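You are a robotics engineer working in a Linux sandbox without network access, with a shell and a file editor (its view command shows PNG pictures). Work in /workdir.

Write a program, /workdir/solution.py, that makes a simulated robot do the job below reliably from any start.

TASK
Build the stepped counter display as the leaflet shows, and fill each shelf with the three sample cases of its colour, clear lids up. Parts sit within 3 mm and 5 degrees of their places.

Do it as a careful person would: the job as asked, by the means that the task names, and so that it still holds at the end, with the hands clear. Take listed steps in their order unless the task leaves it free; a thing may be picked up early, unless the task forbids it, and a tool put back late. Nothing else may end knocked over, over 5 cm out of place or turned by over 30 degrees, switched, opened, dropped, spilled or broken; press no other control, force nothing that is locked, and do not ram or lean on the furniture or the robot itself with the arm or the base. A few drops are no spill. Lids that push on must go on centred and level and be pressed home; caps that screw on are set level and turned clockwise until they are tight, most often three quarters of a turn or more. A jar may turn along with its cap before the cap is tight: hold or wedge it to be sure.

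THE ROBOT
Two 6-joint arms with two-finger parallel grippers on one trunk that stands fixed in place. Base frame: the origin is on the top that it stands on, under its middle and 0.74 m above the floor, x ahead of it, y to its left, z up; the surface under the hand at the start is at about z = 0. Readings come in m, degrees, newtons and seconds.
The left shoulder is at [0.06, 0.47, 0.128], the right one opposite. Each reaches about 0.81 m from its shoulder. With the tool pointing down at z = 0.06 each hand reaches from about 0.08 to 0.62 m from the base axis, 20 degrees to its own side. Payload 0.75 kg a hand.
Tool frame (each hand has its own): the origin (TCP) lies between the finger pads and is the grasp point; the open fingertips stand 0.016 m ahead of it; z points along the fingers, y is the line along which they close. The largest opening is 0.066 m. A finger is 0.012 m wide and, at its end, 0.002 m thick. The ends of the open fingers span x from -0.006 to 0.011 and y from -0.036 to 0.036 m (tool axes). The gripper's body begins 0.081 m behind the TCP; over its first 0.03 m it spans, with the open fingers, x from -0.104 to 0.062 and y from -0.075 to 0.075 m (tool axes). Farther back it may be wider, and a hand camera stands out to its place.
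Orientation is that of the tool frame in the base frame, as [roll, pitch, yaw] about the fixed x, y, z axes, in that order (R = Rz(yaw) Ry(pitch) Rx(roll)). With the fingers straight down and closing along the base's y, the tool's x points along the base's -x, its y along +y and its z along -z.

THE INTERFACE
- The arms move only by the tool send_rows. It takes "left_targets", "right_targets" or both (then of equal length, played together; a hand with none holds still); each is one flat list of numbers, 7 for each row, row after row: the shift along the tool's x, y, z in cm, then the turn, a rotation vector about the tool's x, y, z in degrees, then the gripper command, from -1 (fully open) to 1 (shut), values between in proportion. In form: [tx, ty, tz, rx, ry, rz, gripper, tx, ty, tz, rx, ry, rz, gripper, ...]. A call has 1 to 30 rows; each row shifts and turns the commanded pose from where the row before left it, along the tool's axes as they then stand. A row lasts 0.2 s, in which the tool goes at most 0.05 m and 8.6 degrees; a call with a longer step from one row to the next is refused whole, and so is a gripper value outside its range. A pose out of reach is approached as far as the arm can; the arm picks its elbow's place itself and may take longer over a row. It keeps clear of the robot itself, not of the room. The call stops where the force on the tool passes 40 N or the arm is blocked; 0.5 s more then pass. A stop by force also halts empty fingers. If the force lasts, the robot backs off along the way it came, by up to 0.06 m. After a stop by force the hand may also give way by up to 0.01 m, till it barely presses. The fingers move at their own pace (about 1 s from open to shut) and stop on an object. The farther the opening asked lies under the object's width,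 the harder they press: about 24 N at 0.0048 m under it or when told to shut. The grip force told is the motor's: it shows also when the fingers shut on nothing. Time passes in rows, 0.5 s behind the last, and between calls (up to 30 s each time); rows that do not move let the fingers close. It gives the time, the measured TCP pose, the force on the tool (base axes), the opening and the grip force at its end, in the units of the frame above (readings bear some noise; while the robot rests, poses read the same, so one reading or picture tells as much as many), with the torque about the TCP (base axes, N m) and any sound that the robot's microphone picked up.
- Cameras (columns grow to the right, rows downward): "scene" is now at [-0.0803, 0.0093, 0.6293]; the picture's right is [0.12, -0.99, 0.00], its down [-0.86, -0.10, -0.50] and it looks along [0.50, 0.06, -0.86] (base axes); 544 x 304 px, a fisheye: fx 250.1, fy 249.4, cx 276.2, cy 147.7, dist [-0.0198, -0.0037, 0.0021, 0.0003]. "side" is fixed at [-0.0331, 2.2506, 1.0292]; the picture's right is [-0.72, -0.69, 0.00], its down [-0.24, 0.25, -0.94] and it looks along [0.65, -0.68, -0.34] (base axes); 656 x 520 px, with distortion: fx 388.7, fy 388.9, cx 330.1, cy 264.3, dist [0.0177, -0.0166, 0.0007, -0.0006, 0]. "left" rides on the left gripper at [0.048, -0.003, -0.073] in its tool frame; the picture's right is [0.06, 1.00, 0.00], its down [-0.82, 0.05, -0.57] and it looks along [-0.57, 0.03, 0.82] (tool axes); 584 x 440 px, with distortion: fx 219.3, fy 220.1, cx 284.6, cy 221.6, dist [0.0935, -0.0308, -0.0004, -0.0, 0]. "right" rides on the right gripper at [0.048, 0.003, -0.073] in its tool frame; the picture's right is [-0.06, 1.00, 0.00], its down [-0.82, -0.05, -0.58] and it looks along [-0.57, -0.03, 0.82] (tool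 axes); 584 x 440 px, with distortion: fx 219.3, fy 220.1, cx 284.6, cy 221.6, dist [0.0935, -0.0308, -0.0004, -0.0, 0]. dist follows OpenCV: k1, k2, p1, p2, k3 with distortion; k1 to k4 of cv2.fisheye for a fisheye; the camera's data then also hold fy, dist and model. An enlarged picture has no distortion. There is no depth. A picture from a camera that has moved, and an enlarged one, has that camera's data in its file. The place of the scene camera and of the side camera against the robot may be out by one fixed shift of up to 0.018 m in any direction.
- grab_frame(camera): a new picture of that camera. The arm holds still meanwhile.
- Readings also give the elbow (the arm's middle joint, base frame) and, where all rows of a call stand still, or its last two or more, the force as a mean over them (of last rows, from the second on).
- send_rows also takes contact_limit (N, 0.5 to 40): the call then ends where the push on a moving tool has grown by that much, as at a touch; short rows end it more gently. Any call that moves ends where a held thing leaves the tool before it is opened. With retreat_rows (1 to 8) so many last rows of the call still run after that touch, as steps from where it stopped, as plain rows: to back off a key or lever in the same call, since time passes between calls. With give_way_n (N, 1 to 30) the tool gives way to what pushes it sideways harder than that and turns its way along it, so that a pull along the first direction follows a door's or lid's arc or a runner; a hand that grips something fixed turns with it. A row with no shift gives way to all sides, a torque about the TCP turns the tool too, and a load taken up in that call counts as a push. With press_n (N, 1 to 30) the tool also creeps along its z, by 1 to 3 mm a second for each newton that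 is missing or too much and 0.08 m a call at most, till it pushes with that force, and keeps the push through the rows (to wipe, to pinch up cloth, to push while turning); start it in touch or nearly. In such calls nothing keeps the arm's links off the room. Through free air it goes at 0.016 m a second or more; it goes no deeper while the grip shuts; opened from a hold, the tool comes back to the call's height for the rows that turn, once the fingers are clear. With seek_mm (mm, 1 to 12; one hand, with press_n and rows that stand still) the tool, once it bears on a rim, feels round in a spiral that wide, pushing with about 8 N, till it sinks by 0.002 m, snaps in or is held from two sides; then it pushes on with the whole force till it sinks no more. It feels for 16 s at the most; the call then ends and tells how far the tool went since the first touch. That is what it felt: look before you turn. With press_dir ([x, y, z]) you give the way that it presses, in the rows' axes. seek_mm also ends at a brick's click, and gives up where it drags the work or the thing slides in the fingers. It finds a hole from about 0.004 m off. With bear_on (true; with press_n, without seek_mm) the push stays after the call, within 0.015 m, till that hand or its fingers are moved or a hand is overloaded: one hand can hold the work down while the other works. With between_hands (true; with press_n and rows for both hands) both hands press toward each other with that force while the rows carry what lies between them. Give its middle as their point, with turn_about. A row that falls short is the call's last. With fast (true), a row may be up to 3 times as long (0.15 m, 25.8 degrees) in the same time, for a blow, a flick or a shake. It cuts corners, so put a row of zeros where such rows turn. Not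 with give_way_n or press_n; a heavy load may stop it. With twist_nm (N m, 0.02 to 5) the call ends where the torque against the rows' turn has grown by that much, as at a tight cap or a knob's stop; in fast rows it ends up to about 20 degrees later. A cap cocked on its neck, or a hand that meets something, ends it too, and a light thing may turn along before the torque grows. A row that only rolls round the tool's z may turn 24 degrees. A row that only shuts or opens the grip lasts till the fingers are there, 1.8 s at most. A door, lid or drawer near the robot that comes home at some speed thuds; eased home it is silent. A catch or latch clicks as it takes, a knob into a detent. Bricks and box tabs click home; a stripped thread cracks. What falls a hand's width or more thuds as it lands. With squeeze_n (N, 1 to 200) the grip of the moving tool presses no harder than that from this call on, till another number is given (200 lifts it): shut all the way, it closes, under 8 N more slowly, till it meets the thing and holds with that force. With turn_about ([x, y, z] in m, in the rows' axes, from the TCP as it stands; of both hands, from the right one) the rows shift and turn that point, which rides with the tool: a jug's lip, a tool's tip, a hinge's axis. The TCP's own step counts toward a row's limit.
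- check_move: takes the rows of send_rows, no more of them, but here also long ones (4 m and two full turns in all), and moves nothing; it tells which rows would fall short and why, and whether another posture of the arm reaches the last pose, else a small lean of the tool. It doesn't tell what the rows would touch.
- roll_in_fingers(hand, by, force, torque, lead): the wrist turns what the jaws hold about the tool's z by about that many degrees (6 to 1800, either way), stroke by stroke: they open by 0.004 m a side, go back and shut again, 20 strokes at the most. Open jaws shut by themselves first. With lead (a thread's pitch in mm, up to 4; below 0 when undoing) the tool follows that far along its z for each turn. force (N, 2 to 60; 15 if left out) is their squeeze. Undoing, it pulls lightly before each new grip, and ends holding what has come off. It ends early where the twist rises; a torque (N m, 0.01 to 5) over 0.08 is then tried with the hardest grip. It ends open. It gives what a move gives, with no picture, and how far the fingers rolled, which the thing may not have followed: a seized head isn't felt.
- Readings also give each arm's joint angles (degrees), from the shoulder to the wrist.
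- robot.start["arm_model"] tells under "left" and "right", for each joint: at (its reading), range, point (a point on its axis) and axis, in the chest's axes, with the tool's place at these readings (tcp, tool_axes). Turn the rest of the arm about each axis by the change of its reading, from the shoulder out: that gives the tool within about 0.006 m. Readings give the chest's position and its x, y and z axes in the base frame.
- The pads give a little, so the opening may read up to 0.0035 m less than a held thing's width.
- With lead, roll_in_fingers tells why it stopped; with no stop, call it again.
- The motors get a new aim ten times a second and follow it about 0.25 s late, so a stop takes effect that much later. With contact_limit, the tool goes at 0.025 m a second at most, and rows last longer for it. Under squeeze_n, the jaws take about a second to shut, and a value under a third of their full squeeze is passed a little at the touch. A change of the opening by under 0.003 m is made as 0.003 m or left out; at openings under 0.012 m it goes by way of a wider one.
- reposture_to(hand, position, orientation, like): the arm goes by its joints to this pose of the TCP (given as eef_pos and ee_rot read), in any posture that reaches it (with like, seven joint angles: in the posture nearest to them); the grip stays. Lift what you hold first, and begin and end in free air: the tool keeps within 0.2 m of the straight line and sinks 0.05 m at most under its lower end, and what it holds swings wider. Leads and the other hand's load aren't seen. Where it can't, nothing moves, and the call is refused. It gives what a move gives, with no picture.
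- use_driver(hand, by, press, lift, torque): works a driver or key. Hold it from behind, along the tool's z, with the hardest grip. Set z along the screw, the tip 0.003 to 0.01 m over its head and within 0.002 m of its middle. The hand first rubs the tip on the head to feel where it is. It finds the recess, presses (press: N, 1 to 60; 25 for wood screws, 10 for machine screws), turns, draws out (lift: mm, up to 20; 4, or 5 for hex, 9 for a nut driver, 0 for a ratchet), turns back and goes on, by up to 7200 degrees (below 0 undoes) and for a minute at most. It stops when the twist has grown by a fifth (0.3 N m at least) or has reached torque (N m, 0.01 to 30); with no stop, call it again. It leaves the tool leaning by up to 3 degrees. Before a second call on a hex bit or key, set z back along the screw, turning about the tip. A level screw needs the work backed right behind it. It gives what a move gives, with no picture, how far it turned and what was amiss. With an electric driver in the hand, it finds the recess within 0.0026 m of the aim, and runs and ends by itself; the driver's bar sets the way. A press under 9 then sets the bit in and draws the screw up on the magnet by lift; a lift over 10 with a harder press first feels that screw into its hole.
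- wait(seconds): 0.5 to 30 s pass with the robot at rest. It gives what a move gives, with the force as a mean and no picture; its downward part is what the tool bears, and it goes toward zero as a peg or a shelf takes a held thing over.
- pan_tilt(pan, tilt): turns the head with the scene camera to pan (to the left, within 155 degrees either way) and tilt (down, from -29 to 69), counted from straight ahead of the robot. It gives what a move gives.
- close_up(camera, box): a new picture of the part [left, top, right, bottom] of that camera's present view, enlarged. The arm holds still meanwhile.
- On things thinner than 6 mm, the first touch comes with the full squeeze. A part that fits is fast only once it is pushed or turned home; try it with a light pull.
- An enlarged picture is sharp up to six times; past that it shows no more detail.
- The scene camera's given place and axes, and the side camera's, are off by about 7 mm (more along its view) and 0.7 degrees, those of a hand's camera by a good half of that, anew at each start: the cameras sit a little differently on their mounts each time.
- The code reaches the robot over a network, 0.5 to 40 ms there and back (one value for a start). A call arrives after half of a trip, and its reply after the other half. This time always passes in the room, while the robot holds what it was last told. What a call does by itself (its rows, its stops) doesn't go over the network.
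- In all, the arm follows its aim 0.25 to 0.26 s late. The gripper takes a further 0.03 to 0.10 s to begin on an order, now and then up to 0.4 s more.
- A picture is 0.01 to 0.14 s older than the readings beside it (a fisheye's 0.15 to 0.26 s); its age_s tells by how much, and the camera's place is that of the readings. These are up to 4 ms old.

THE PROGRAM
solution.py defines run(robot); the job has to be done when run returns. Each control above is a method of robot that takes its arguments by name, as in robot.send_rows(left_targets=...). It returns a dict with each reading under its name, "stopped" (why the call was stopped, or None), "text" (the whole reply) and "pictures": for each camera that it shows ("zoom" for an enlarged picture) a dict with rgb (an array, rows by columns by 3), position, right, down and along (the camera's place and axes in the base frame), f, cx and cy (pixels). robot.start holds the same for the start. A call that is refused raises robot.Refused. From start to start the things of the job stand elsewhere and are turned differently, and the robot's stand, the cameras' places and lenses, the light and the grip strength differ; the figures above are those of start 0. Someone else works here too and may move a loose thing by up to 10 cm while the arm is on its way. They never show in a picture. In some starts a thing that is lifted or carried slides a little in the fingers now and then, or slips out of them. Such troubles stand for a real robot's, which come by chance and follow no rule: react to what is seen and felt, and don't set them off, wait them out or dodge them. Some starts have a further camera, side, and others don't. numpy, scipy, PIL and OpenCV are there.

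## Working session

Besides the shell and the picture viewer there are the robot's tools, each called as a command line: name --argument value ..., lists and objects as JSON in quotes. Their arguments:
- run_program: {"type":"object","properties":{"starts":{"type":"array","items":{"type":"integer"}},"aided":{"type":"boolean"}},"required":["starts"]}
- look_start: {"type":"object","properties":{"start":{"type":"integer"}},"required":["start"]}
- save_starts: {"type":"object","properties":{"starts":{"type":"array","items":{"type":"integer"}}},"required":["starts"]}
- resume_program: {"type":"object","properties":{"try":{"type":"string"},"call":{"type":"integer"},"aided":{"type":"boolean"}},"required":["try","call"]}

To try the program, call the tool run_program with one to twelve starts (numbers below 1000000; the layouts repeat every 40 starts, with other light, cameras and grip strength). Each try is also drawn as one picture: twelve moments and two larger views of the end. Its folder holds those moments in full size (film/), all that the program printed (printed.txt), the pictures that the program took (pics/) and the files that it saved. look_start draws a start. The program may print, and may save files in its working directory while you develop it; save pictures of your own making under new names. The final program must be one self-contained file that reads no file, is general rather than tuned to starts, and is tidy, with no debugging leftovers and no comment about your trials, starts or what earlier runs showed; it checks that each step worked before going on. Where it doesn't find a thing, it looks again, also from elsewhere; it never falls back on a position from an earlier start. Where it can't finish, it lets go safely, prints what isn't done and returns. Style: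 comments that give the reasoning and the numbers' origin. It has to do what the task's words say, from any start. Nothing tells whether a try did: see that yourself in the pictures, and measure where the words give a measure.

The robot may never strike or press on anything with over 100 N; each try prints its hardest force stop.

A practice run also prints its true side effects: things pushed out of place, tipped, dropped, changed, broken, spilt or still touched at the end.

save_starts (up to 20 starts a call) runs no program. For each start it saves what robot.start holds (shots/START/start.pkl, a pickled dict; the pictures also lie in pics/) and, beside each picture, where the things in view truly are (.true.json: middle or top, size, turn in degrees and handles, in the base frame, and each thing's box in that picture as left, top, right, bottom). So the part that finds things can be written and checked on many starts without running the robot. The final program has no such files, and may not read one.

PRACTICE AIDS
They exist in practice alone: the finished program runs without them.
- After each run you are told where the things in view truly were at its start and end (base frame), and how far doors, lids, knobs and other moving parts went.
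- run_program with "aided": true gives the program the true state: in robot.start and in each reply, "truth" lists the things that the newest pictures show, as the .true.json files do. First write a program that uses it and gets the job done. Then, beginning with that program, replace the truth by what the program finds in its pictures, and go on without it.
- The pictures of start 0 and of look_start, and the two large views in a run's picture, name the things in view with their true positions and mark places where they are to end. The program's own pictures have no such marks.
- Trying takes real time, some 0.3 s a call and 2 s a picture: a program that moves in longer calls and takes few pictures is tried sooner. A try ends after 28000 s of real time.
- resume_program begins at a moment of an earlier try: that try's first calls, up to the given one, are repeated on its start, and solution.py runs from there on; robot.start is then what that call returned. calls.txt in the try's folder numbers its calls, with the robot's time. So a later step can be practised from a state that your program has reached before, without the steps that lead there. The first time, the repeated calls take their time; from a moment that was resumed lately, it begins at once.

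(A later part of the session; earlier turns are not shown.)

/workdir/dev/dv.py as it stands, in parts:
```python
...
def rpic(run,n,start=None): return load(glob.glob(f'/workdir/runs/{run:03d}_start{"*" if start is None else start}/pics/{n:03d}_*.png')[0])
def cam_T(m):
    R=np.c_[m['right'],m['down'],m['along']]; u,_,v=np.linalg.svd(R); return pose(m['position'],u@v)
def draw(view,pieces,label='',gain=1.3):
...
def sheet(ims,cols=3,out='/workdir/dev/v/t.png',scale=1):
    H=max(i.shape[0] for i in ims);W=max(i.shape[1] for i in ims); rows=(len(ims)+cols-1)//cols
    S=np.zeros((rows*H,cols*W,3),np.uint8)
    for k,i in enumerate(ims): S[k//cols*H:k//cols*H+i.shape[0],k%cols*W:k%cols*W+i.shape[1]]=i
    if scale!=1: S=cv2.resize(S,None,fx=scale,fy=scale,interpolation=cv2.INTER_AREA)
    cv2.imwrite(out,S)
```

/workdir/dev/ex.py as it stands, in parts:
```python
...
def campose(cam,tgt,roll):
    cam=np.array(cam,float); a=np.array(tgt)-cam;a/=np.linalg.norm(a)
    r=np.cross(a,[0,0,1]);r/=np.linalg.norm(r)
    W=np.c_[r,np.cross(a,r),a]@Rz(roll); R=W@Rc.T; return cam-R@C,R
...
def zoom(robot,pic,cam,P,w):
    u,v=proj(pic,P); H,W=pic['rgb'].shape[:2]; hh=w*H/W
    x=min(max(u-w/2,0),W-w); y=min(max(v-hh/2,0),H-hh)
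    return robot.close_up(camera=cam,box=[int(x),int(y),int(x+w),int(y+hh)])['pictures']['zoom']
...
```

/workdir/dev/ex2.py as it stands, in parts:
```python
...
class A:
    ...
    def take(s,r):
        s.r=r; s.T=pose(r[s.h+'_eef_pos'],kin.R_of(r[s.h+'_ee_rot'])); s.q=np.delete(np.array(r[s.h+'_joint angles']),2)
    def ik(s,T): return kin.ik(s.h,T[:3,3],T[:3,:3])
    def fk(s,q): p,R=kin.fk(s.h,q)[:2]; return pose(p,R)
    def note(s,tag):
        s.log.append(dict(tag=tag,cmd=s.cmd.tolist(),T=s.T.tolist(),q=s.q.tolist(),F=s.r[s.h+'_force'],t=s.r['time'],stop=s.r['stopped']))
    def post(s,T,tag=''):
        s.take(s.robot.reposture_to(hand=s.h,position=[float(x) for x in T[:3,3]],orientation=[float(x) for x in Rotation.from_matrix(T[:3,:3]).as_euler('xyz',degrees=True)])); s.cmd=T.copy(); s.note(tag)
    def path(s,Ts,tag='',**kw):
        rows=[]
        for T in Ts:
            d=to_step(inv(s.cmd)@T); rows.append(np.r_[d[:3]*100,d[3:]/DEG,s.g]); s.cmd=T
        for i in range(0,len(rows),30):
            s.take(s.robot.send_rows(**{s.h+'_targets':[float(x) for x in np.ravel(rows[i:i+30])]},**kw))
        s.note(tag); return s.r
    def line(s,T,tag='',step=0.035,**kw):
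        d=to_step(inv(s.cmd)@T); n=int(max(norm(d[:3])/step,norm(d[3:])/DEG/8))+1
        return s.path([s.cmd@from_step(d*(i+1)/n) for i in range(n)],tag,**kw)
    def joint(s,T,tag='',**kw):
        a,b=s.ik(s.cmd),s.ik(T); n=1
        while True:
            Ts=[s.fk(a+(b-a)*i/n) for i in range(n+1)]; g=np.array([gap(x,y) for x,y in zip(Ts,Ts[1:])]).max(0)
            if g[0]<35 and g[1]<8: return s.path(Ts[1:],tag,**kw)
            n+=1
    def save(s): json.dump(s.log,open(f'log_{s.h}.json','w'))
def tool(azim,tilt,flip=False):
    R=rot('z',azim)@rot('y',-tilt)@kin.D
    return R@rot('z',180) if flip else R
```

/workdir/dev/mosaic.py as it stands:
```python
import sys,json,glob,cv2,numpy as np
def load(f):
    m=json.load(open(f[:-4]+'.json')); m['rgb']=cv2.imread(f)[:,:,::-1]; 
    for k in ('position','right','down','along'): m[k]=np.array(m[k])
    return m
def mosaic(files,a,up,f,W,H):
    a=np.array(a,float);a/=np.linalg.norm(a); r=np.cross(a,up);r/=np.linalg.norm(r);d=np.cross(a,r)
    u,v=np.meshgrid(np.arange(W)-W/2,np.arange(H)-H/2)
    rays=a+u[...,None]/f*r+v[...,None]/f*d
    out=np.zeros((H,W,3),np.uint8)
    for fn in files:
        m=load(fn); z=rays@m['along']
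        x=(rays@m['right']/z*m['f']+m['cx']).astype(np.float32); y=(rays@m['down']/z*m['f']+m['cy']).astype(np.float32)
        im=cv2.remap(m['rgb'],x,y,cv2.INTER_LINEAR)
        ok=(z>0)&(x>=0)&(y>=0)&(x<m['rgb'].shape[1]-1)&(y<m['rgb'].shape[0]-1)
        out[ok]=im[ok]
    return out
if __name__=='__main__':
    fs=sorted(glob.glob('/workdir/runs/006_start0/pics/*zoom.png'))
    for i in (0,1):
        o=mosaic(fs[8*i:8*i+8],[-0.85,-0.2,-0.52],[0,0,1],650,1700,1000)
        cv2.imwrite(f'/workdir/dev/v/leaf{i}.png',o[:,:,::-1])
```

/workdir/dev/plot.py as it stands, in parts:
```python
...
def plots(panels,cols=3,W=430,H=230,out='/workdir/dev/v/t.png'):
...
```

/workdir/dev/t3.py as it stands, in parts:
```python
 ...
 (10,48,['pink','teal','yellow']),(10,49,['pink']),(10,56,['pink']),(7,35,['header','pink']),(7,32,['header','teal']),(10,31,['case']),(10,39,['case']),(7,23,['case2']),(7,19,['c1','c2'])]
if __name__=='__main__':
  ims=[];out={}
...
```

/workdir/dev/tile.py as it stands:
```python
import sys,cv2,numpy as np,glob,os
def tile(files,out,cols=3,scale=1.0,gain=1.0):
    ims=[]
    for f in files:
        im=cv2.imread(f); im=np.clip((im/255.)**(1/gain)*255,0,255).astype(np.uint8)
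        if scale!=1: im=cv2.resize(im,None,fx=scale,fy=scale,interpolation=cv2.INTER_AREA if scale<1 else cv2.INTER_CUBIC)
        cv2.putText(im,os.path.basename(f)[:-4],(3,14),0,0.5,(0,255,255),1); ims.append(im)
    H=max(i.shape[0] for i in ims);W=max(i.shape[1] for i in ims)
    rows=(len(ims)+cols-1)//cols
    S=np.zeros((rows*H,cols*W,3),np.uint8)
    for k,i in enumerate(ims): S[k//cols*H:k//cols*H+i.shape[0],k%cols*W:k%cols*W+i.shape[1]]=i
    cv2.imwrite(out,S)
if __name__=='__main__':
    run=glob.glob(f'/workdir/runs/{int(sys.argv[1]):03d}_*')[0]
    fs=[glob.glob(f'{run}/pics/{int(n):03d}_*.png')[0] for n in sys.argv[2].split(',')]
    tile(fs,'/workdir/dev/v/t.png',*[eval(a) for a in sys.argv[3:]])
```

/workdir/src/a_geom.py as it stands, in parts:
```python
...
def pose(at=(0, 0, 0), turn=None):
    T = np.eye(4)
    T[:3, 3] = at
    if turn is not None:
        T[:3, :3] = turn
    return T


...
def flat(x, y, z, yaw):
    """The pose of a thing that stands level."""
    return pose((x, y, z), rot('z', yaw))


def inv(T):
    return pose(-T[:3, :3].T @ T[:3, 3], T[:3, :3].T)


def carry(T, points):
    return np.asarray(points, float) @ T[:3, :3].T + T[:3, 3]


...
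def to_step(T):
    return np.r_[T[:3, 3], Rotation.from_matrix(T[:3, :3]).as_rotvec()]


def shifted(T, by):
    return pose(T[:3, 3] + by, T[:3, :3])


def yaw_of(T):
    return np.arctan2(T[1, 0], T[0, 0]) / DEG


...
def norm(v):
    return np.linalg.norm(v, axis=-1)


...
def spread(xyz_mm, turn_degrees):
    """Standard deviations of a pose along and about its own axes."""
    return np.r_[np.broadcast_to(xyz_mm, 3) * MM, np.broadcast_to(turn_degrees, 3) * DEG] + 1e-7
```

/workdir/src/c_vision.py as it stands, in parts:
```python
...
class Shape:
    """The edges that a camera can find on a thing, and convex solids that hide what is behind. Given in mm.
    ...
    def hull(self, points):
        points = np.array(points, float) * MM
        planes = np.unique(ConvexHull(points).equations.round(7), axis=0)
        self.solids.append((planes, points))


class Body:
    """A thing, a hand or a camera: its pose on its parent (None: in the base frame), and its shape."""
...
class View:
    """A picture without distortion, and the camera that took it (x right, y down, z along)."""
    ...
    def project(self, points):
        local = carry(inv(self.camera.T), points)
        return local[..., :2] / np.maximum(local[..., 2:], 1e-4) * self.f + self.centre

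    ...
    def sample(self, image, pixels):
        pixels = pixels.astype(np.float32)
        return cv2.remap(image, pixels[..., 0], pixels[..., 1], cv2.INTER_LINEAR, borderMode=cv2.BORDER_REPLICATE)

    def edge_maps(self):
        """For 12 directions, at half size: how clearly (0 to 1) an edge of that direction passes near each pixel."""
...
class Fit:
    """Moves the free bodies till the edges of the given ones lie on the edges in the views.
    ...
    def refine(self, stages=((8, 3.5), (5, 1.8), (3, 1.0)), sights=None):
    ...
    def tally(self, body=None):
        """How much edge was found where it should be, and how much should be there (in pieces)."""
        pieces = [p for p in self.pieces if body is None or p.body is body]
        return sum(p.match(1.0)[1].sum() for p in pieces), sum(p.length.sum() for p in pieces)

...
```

```bash
cd /workdir/dev; cat > t4.py <<'E'
from ex2 import *
from plot import plots
np.set_printoptions(precision=2,suppress=True,linewidth=170)
log=json.load(open('../runs/013_start0/log_left.json'))
Q=lambda T:kin.ik('left',np.array(T)[:3,3],np.array(T)[:3,:3])
qc=np.array([Q(l['cmd']) for l in log]); qm=np.array([Q(l['T']) for l in log]); qr=np.array([l['q'] for l in log])
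P=lambda k:np.array([np.array(l[k])[:3,3] for l in log])*1000
plots([(f'q{j}',[qc[1:-1,j]-qc[1,j],qm[1:-1,j]-qc[1,j]]) for j in range(6)]+[('xyz'[j],[P('T')[1:30,j]-P('cmd')[1,j]]) for j in range(3)],W=560,H=260)
for l in json.load(open('../runs/013_start0/log_right.json')): print(l['tag'],np.array(l['T'])[:3,3]*1000,l['F'],l['t'])
E
python3 t4.py
```

```text
post [ 362.3 -298.5  271.7] [7.5, 3.9, 4.4] 2.3
j [258.7 -30.2 232.5] [-5.0, -11.4, -5.8] 102.8
touch [259.8 -28.4 207.6] [0.9, 1.3, -1.8] 104.5
up [259.3 -29.4 273.6] [-4.9, -12.0, -6.6] 105.4
```

View /workdir/dev/v/t.png

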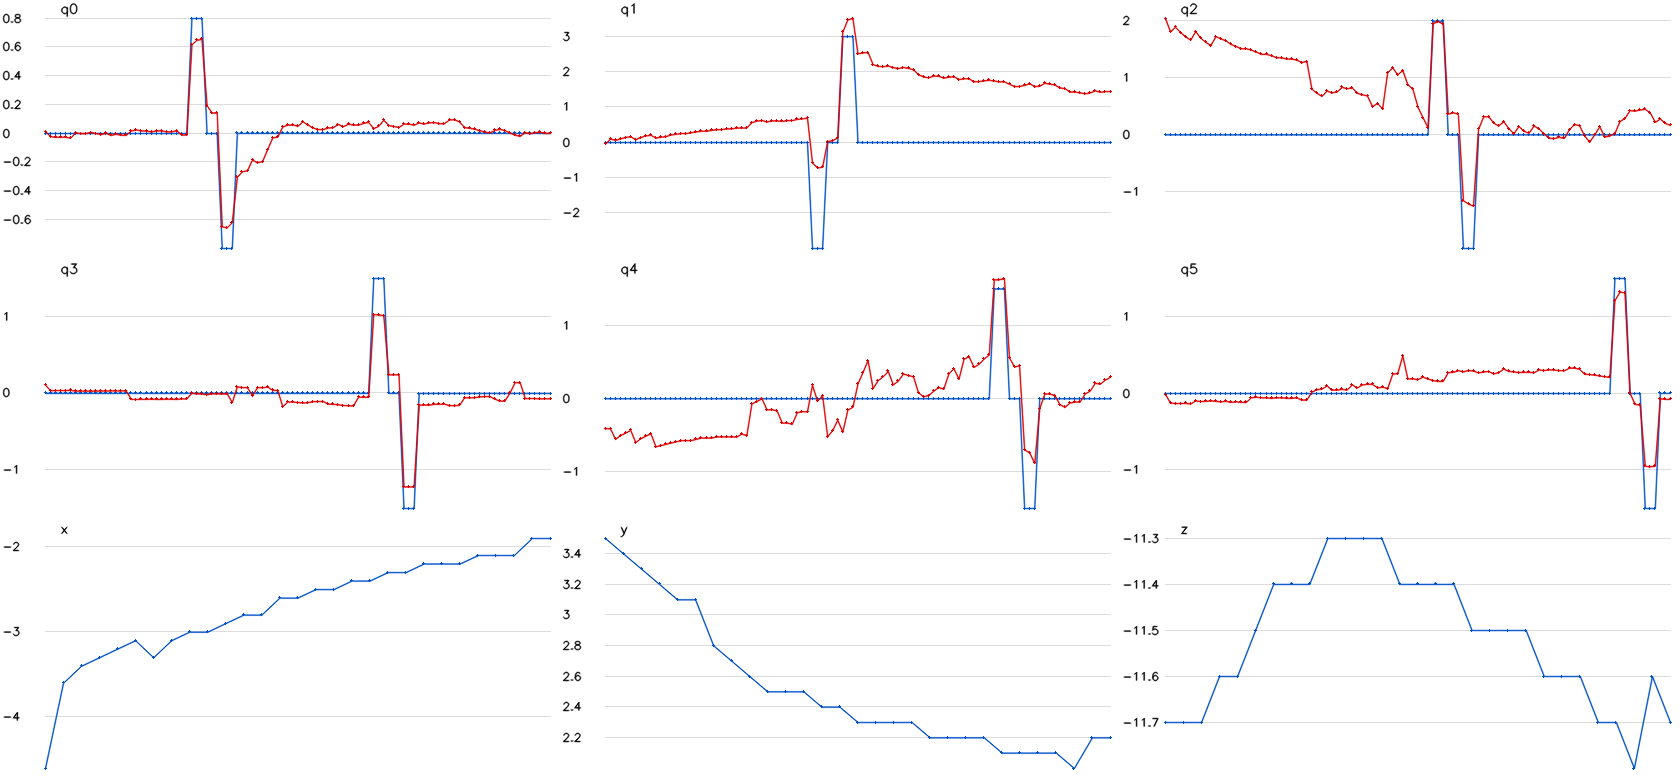

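```bash
cd /workdir/dev; cat > t4.py <<'E'
from ex2 import *
from plot import plots
np.set_printoptions(precision=2,suppress=True,linewidth=170)
log=json.load(open('../runs/012_start0/log_left.json'))
log=[l for l in log if l['tag']!='pic'][1:-1]
Q=lambda T:kin.ik('left',np.array(T)[:3,3],np.array(T)[:3,:3])
qc=np.array([Q(l['cmd']) for l in log]); qm=np.array([Q(l['T']) for l in log]); qr=np.array([l['q'] for l in log])
d=np.array([to_step(inv(pose(*kin.fk('left',l['q'])[:2]))@np.array(l['T'])) for l in log])*([1000]*3+[57.3]*3)
print(d.mean(0),d.std(0))
plots([(f'q{j}',[qm[:,j]-qc[:,j],qr[:,j]-qc[:,j]]) for j in range(6)],W=560,H=260)
E
python3 t4.py; cat ../runs/012_start0/pics/005_zoom.json; cd ..; cat > solution.py <<'E'
import sys; sys.path.insert(0,'/workdir/dev')
from ex2 import *
def run(robot):
    L,R=A(robot,'left'),A(robot,'right')
    R.post(pose((0.36,-0.30,0.28),tool(0,0)),'post')
    R.g=1
    R.joint(pose((0.26,-0.03,0.24),tool(0,0)),'j')
    for z in np.arange(0.22,0.03,-0.01):
        r=R.line(pose((0.26,-0.03,z),tool(0,0)),'touch')
        print(round(z,3),r['right_eef_pos'],r['right_force'],r['stopped'])
        if r['stopped'] or R.T[2,3]>z+0.003: break
    robot.grab_frame(camera='scene'); robot.grab_frame(camera='side')
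    R.line(shifted(R.cmd,[0,0,0.06]),'up')
E
```

```text
[-0.05 -0.   -0.11  0.   -0.05 -0.03] [0.23 0.37 0.34 0.04 0.05 0.05]cat: ../runs/012_start0/pics/005_zoom.json: No such file or directory
```

View /workdir/dev/v/t.png

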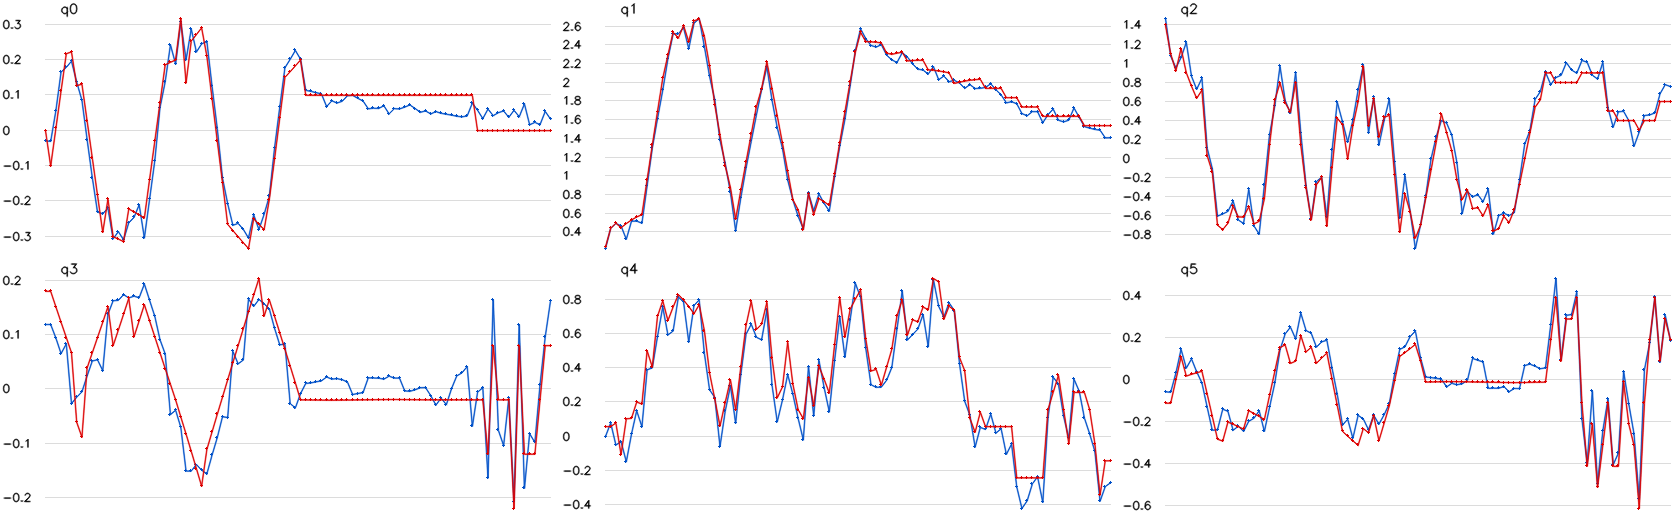

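run_program --starts '[0]'

```text
start 0: the program ran to its end; ended at 19 s after 24 calls; force stops 0; side effects: none; picture: runs/014_start0/film.png
truly, at the start (base frame, m): display plinth middle [0.52, 0.017, 0.011], turned 100.0 degrees; stepped cheek middle [0.53, 0.187, 0.055], turned 90.0 degrees; stepped cheek middle [0.53, 0.235, 0.055], turned 90.0 degrees; display shelf middle [0.562, -0.266, 0.009], turned 102.0 degrees; sample case middle [0.53, 0.345, 0.013], turned 83.0 degrees; sample case middle [0.605, 0.285, 0.013], turned 83.0 degrees; sample case middle [0.364, 0.391, 0.009], turned 147.0 degrees; display shelf middle [0.49, -0.282, 0.009], turned 102.0 degrees; sample case middle [0.605, 0.405, 0.013], turned 93.0 degrees; sample case middle [0.427, 0.28, 0.013], turned -6.0 degrees; sample case middle [0.53, 0.285, 0.013], turned 98.0 degrees; display shelf middle [0.635, -0.251, 0.009], turned 102.0 degrees; sample case middle [0.469, 0.39, 0.013], turned 44.0 degrees; sample case middle [0.552, 0.422, 0.013], turned 163.0 degrees; sample case middle [0.605, 0.345, 0.013], turned 88.0 degrees; header sign middle [0.429, -0.294, 0.042], turned 102.0 degrees
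truly, at the end (base frame, m): display plinth middle [0.52, 0.017, 0.011], turned 100.0 degrees; stepped cheek middle [0.53, 0.187, 0.055], turned 90.0 degrees; stepped cheek middle [0.53, 0.235, 0.055], turned 90.0 degrees; display shelf middle [0.562, -0.266, 0.009], turned 102.0 degrees; sample case middle [0.53, 0.345, 0.013], turned 83.0 degrees; sample case middle [0.605, 0.285, 0.013], turned 83.0 degrees; sample case middle [0.364, 0.391, 0.009], turned 147.0 degrees; display shelf middle [0.49, -0.282, 0.009], turned 102.0 degrees; sample case middle [0.605, 0.405, 0.013], turned 93.0 degrees; sample case middle [0.427, 0.28, 0.013], turned -6.0 degrees; sample case middle [0.53, 0.285, 0.013], turned 98.0 degrees; display shelf middle [0.635, -0.251, 0.009], turned 102.0 degrees; sample case middle [0.469, 0.39, 0.013], turned 44.0 degrees; sample case middle [0.552, 0.422, 0.013], turned 163.0 degrees; sample case middle [0.605, 0.345, 0.013], turned 88.0 degrees; header sign middle [0.429, -0.294, 0.042], turned 102.0 degrees
0.22 [0.2583, -0.0283, 0.2056] [6.2, 13.0, 3.7] None
0.21 [0.2587, -0.0277, 0.1941] [6.3, 14.9, 4.1] None
0.2 [0.259, -0.0282, 0.1836] [6.4, 14.2, 4.1] None
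0.19 [0.259, -0.0287, 0.1738] [6.5, 14.0, 3.2] None
0.18 [0.2585, -0.0292, 0.1636] [6.0, 13.6, 2.7] None
0.17 [0.2587, -0.0294, 0.1545] [7.0, 13.3, 2.2] None
0.16 [0.2585, -0.0295, 0.1449] [5.9, 12.1, 1.6] None
0.15 [0.2592, -0.0301, 0.1362] [4.7, 10.2, 2.1] None
0.14 [0.2596, -0.0307, 0.1284] [3.4, 8.7, 1.3] None
0.13 [0.2593, -0.0315, 0.1196] [3.5, 8.1, 1.1] None
0.12 [0.2596, -0.031, 0.1128] [1.5, 5.1, 2.1] None
0.11 [0.2593, -0.0316, 0.1063] [0.2, 2.8, 4.0] None
0.1 [0.2598, -0.0316, 0.0977] [-0.1, 1.2, 3.8] None
0.09 [0.2622, -0.0322, 0.0886] [-0.2, 2.0, 4.1] None
0.08 [0.2622, -0.0334, 0.0781] [0.6, 1.7, 4.2] None
0.07 [0.2623, -0.0335, 0.0678] [1.3, 1.1, 3.6] None
0.06 [0.2626, -0.0333, 0.0581] [2.0, 0.6, 5.3] None
0.05 [0.263, -0.0332, 0.0476] [1.8, 0.5, 4.1] None
0.04 [0.263, -0.034, 0.0372] [2.0, 1.2, 3.8] None
```

```bash
cd /workdir; python3 - <<'E'
import cv2,glob,numpy as np
f=sorted(glob.glob('runs/014_start0/pics/*.png')); print(f[-3:])
g=lambda a:(255*(a/255.)**0.65).astype(np.uint8)
a=cv2.imread([x for x in f if 'scene' in x][-1]); a0=cv2.imread('runs/014_start0/pics/000_scene.png'); b=cv2.imread([x for x in f if 'side' in x][-1])
cv2.imwrite('dev/v/t.png',g(np.concatenate([cv2.resize(a0[60:260,140:440],(600,400)),cv2.resize(a[60:260,140:440],(600,400)),cv2.resize(b[270:400,460:656],(600,400))],1)))
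E
```

```text
['runs/014_start0/pics/000_side.png', 'runs/014_start0/pics/025_scene.png', 'runs/014_start0/pics/026_side.png']
```

View /workdir/dev/v/t.png

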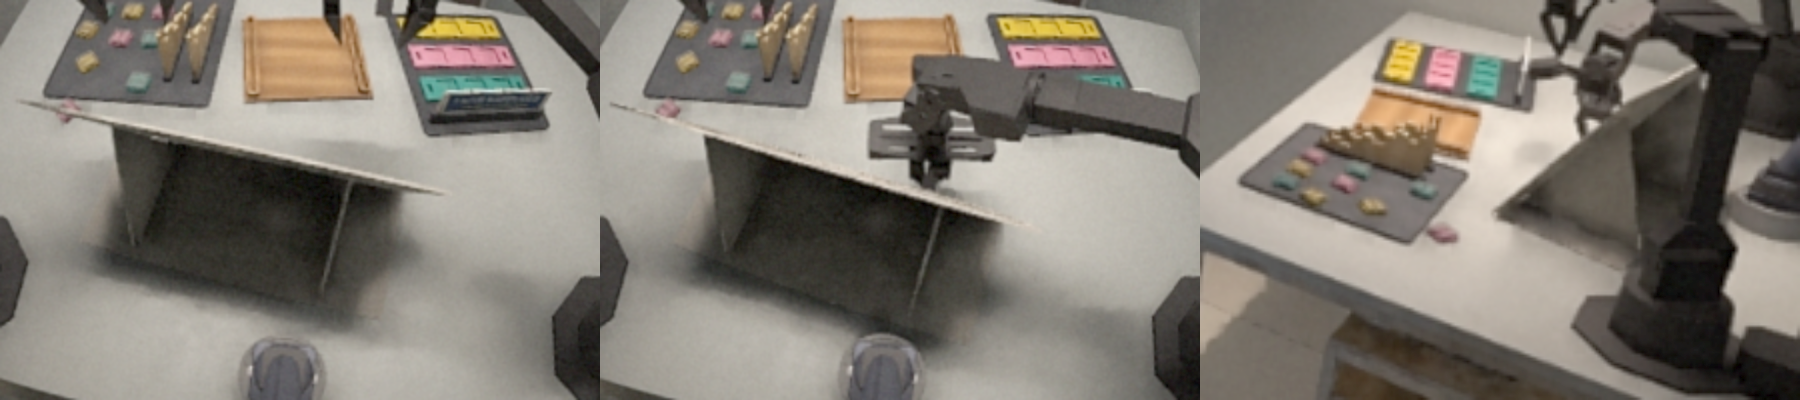

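```bash
cd /workdir
cd dev; cat > t6.py <<'E'
from dv import *
import pickle
def easel(w=213,top=262,back=151,sup=131,heel=180,plate=200):
    s=Shape()
    s.line((-back,-w,top),(-back,w,top)); s.line((0,-w,3),(0,w,3)); s.line((-plate,-w,2),(-plate,w,2))
    for k in(-1,1):
        s.line((0,k*w,3),(-back,k*w,top)); s.line((0,k*w,2),(-plate,k*w,2)); s.line((-heel,k*sup,2),(-back*0.88,k*sup,top*0.88))
    s.hull([(x-d,y,z) for x,z in((0,3),(-back,top)) for y in(-w,w) for d in(0,2)])
    return s
def undist(m,f=300,W=640,H=420):
    u,v=np.meshgrid(np.arange(W)-W/2,np.arange(H)-H/2); x,y=u/f,v/f; r=np.hypot(x,y)+1e-9; t=np.arctan(r); k=m['dist']
    s=t*(1+k[0]*t**2+k[1]*t**4+k[2]*t**6+k[3]*t**8)/r
    o=dict(m); o['rgb']=cv2.remap(np.ascontiguousarray(m['rgb']),(x*s*m['f']+m['cx']).astype(np.float32),(y*s*m['fy']+m['cy']).astype(np.float32),cv2.INTER_CUBIC); o.update(f=f,cx=W/2,cy=H/2); return o
def sweep(v,b,poses,keep=4):
    maps=np.array(v.edge_maps()); t=np.linspace(0.05,0.95,12)[:,None]
    E=b.shape.edges; P=(E[:,None,0]*(1-t)+E[:,None,1]*t).reshape(-1,3); Dv=np.repeat(E[:,1]-E[:,0],12,0)/24
    Ts=np.array(poses); tr=lambda P:np.einsum('nij,pj->npi',Ts[:,:3,:3],P)+Ts[:,None,:3,3]
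    a=v.project(tr(P)); d=v.project(tr(P+Dv))-a
    k=np.round((np.arctan2(d[...,1],d[...,0])/DEG+90)/15).astype(int)%12
    uv=np.clip(np.round(a/2).astype(int),0,np.array(maps.shape[:0:-1])-1)
    sc=(maps[k,uv[...,1],uv[...,0]]*norm(d)**0.5).sum(1); return [poses[i] for i in np.argsort(-sc)[:keep]]
if __name__=='__main__':
  ims=[]; out={}
  for s in range(20):
    m=rpic(9,9,s) if s<10 else undist(load(f'../shots/{s}/pics/000_scene.png')); v=View(m,Body('c',local=cam_T(m))); b=Body('e',easel())
    best=None
    for T in sweep(v,b,[flat(x,y,0,a) for x in np.arange(0.24,0.38,0.005) for y in np.arange(-0.25,0.2,0.006) for a in np.arange(-15,16,1.5)]):
        b.local=T; f=Fit([(v,[b])],{b:spread((10,10,4),(0.3,0.3,2))},[]).refine()
        if best is None or f.tally()[0]>best[0]: best=(f.tally()[0],b.T,f.pieces)
    b.local=best[1]; out[s]=b.T; print(s,b.T[:3,3]*1000,round(yaw_of(b.T),1),round(best[0]),'corners',carry(b.T,[[-.151,.213,0],[-.151,-.213,0]])[:,:2].ravel()*1000)
    ims.append(cv2.resize(draw(v,best[2],str(s),1.6)[130 if s<10 else 60:430 if s<10 else 400],(400,220)))
  sheet(ims,4); pickle.dump(out,open('easel.pkl','wb'))
E
python3 t6.py
```

```text
0 [304.49  73.56   4.4 ] -7.8 64 corners [ 183.99  305.18  125.82 -116.83]
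1 [273.23  58.88  -2.32] -4.3 65 corners [ 138.52  282.54  106.79 -142.28]
2 [311.32   2.93  -3.92] -6.3 67 corners [ 184.67  231.25  137.82 -192.16]
3 [308.79 -80.83   1.65] 6.6 61 corners [ 134.23  113.31  183.38 -309.83]
4 [ 287.66 -103.78   -1.56] -2.9 63 corners [ 147.52  116.51  126.19 -308.95]
5 [304.19  24.28   6.22] 6.0 63 corners [ 131.72  220.29  176.33 -203.37]
6 [290.22 -51.38  -3.71] -11.6 67 corners [ 184.99  187.57   99.58 -229.78]
7 [311.06  23.83   8.02] 11.4 68 corners [ 120.9   202.73  205.2  -214.84]
8 [307.16 -21.72  -2.24] -4.0 66 corners [ 171.47  201.35  141.59 -223.6 ]
9 [291.21  21.76  -2.88] 1.4 67 corners [ 135.04  230.99  145.49 -194.88]
10 [353.39 -78.18   0.3 ] -11.9 3 corners [ 249.58  161.39  161.7  -255.44]
11 [318.51  20.82   2.  ] 0.7 31 corners [ 164.81  231.87  170.25 -194.1 ]
12 [343.14 -79.28  -7.48] 3.4 47 corners [ 179.81  124.43  204.98 -300.83]
13 [299.34  69.82  -6.96] 3.9 41 corners [ 134.07  271.94  163.33 -153.05]
14 [317.98  -4.69   0.9 ] 8.2 32 corners [ 138.19  184.63  198.87 -237.03]
15 [294.87  -1.06  -6.13] 11.9 41 corners [ 103.25  176.28  190.98 -240.59]
16 [293.7  -78.08   0.77] 0.4 34 corners [ 141.14  133.8   144.28 -292.18]
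17 [ 301.62 -135.26   -1.47] -12.6 32 corners [ 200.59  105.49  107.9  -310.3 ]
18 [325.2  -48.6   -5.33] 13.4 38 corners [ 128.88  123.54  227.76 -290.82]
19 [342.06  19.71  -0.33] -0.1 7 corners [ 191.37  232.93  190.75 -193.07]
```

View /workdir/dev/v/t.png

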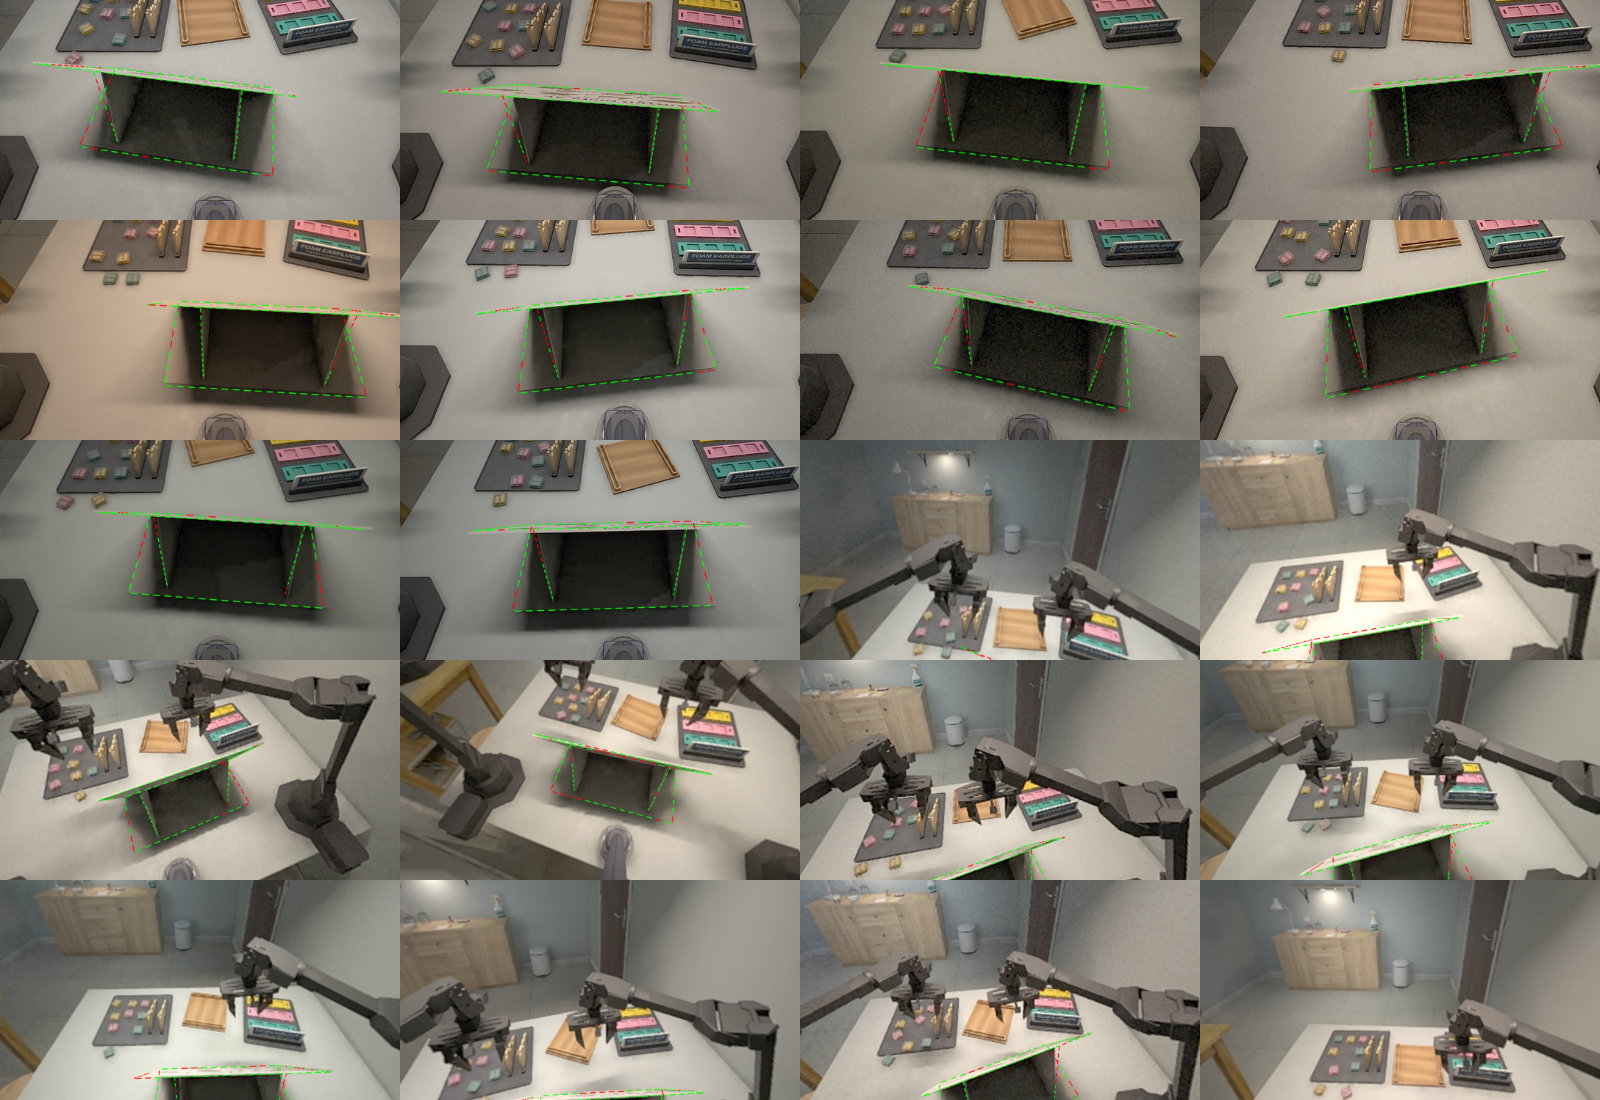

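```bash
cd /workdir
cat > solution.py <<'E'
import sys; sys.path.insert(0,'/workdir/dev')
from ex2 import *
import ex
def run(robot):
    L,R=A(robot,'left'),A(robot,'right')
    R.post(pose((0.40,-0.25,0.25),tool(0,0)),'post')
    L.post(pose((0.40,0.35,0.27),tool(0,0)),'post')
    p,Rm=ex.campose((0.42,0.20,0.215),(0.42,-0.06,0.215-0.045),180)
    for roll in (0,180):
        p,Rm=ex.campose((0.42,0.20,0.215),(0.42,-0.06,0.215-0.10),roll); print(roll,p,kin.ik('left',p,Rm))
    L.joint(pose(p,Rm))
    for az,g in ((0,-1),(90,-1),(90,1)):
        R.g=g; R.joint(pose((0.42,-0.08,0.14),tool(az,0))); R.take(robot.wait(seconds=1.5)); R.note('pic')
        pic=robot.grab_frame(camera='left')['pictures']['left']
        ex.zoom(robot,pic,'left',R.T[:3,3]+[0,0,0.08],290); ex.zoom(robot,pic,'left',R.T[:3,3]+[0,0,0.02],120)
    R.joint(pose((0.35,-0.10,0.12),tool(0,0)))
    for g in (-1,0,1):
        R.g=g; R.line(R.cmd); R.take(robot.wait(seconds=1)); R.note('self'); robot.close_up(camera='right',box=[142,110,442,337])
    robot.grab_frame(camera='right')
    R.save()
E
cd dev; python3 -c "
from ex2 import *
import ex
for roll in (0,180):
    p,Rm=ex.campose((0.42,0.20,0.215),(0.42,-0.06,0.215-0.10),roll); print(roll,p,kin.ik('left',p,Rm))
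print(kin.ik('right',np.array((0.42,-0.08,0.14)),tool(90,0)))"
```

```text
0 [0.42       0.11767468 0.18575036] [ 23.73147241  28.42094667 110.25468008 116.87932991  85.44565958
  37.32967074]
180 [0.42       0.11929227 0.18154462] [ 33.52704583  15.35571214  85.13910322  31.7239575   62.89254359
 -67.04768363]
[ 4.72906100e+01  3.78117748e+01  5.00296552e+01  5.15956332e-15
  9.21585700e+01 -4.27093900e+01]
```

run_program --starts '[5]'

```text
start 5: the program ran to its end; ended at 30 s after 29 calls; force stops 0; side effects: none; picture: runs/015_start5/film.png
truly, at the start (base frame, m): display plinth middle [0.618, 0.015, 0.011], turned -83.0 degrees; stepped cheek middle [0.53, 0.187, 0.055], turned 90.0 degrees; stepped cheek middle [0.53, 0.235, 0.055], turned 90.0 degrees; display shelf middle [0.526, -0.262, 0.009], turned 90.0 degrees; sample case middle [0.367, 0.315, 0.009], turned 11.0 degrees; sample case middle [0.51, 0.327, 0.013], turned -99.0 degrees; sample case middle [0.455, 0.405, 0.013], turned 83.0 degrees; display shelf middle [0.452, -0.261, 0.009], turned 90.0 degrees; sample case middle [0.605, 0.405, 0.013], turned 93.0 degrees; sample case middle [0.455, 0.285, 0.013], turned 93.0 degrees; sample case middle [0.36, 0.394, 0.009], turned -61.0 degrees; display shelf middle [0.6, -0.262, 0.009], turned 90.0 degrees; sample case middle [0.455, 0.345, 0.013], turned 98.0 degrees; sample case middle [0.515, 0.385, 0.013], turned 165.0 degrees; sample case middle [0.586, 0.349, 0.013], turned 159.0 degrees; header sign middle [0.39, -0.261, 0.042], turned 90.0 degrees
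truly, at the end (base frame, m): display plinth middle [0.618, 0.015, 0.011], turned -83.0 degrees; stepped cheek middle [0.53, 0.187, 0.055], turned 90.0 degrees; stepped cheek middle [0.53, 0.235, 0.055], turned 90.0 degrees; display shelf middle [0.526, -0.262, 0.009], turned 90.0 degrees; sample case middle [0.367, 0.315, 0.009], turned 11.0 degrees; sample case middle [0.51, 0.327, 0.013], turned -99.0 degrees; sample case middle [0.455, 0.405, 0.013], turned 83.0 degrees; display shelf middle [0.452, -0.261, 0.009], turned 90.0 degrees; sample case middle [0.605, 0.405, 0.013], turned 93.0 degrees; sample case middle [0.455, 0.285, 0.013], turned 93.0 degrees; sample case middle [0.36, 0.394, 0.009], turned -61.0 degrees; display shelf middle [0.6, -0.262, 0.009], turned 90.0 degrees; sample case middle [0.455, 0.345, 0.013], turned 98.0 degrees; sample case middle [0.515, 0.385, 0.013], turned 165.0 degrees; sample case middle [0.586, 0.349, 0.013], turned 159.0 degrees; header sign middle [0.39, -0.261, 0.042], turned 90.0 degrees
0 [0.42       0.11767468 0.18575036] [ 23.73147241  28.42094667 110.25468008 116.87932991  85.44565958
  37.32967074]
180 [0.42       0.11929227 0.18154462] [ 33.52704583  15.35571214  85.13910322  31.7239575   62.89254359
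 -67.04768363]
```

```bash
cd /workdir; ls runs/015_start5/pics | grep png | tr '\n' ' '; python3 - <<'E'
import sys,glob; sys.path.insert(0,'dev')
from tile import tile
f=sorted(glob.glob('runs/015_start5/pics/*zoom.png'))
tile([f[i] for i in (0,2,4,1,3,5,6,7,8)],'dev/v/t.png',3,1.0,1.8)
E
```

```text
000_left.png 000_right.png 000_scene.png 000_side.png 007_left.png 008_zoom.png 009_zoom.png 013_left.png 014_zoom.png 015_zoom.png 019_left.png 020_zoom.png 021_zoom.png 026_zoom.png 029_zoom.png 033_zoom.png 034_right.png 
```

View /workdir/dev/v/t.png

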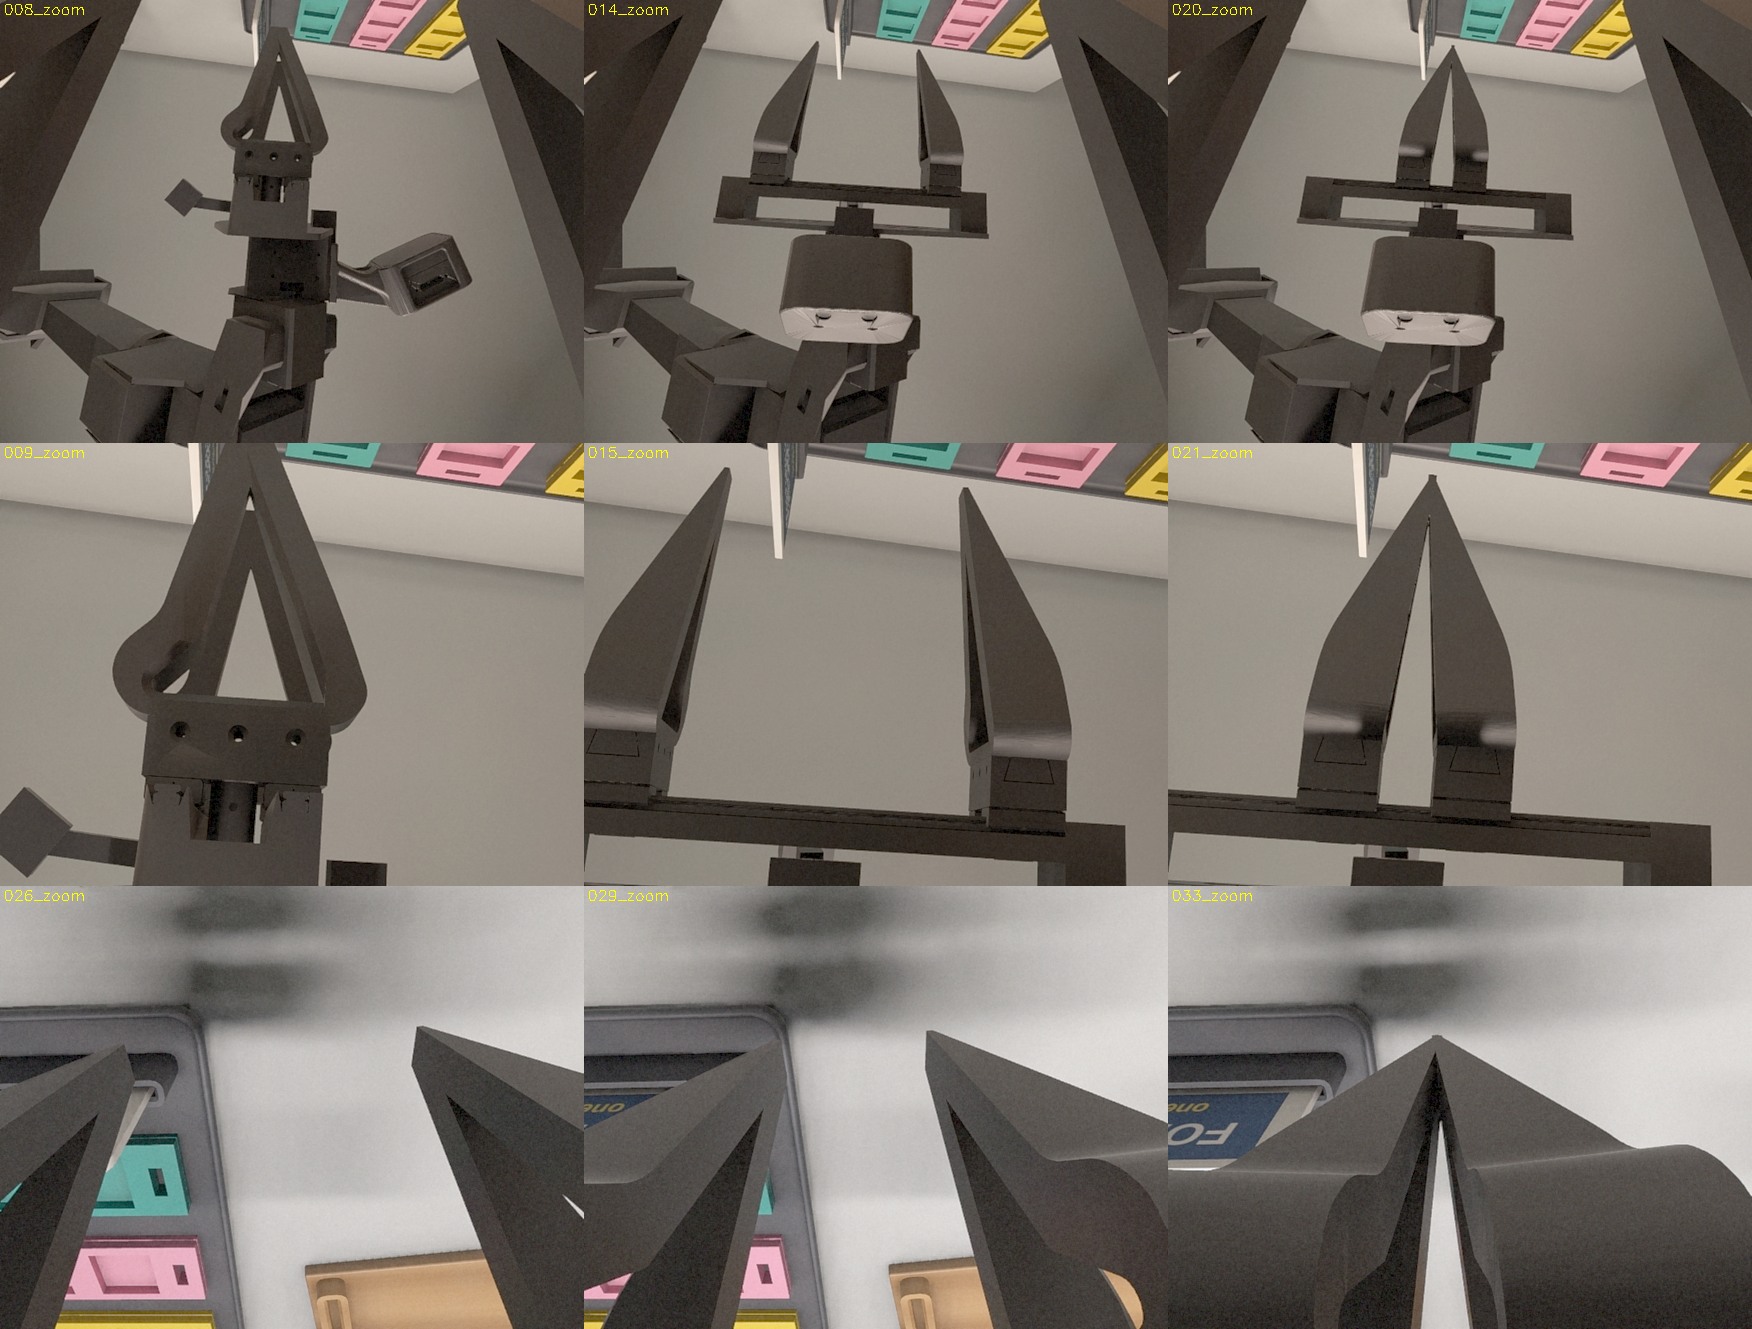

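```bash
cd /workdir/dev; cat > t7.py <<'E'
from dv import *
log=[l for l in json.load(open('../runs/015_start5/log_right.json')) if l['tag']=='pic']
def rect(n,T,ax,off,rng,zr,s,step):
    m=rpic(15,n); v=View(m,Body('c',local=cam_T(m)))
    a,z=np.meshgrid(np.arange(rng[0],rng[1],1/s),np.arange(zr[0],zr[1],1/s)); P=np.zeros(a.shape+(3,)); P[...,ax]=a; P[...,1-ax]=off; P[...,2]=z
    im=v.sample(v.rgb,v.project(carry(T,P*MM))); im=np.ascontiguousarray((255*(im/255)**0.45).clip(0,255).astype(np.uint8)[:,:,::-1])
    for k in range(-200,200,step):
        x=int((k-rng[0])*s); y=int((k-zr[0])*s)
        cv2.line(im,(x,0),(x,2000),(0,255,255) if k==0 else (200,200,0),1); cv2.line(im,(0,y),(2000,y),(0,255,255) if k==0 else (200,200,0),1)
        cv2.putText(im,str(k),(x+1,12),0,0.38,(0,0,255),1); cv2.putText(im,str(k),(1,y-2),0,0.38,(0,0,255),1)
    return im
T=[np.array(l['T']) for l in log]
print([ (inv(t)@cam_T(rpic(15,8)))[:3,3] for t in T])
sheet([rect(8,T[0],0,0,(-130,80),(-180,30),2.8,20),rect(14,T[1],1,0,(-105,105),(-180,30),2.8,20),rect(9,T[0],0,35,(-50,60),(-80,30),5.3,10),rect(15,T[1],1,0,(-55,55),(-80,30),5.3,10),rect(21,T[2],1,0,(-55,55),(-80,30),5.3,10)],3)
E
python3 t7.py
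```

```text
[array([ 0.  ,  0.29, -0.08]), array([-0.28,  0.01, -0.08]), array([-0.28,  0.  , -0.08])]
```

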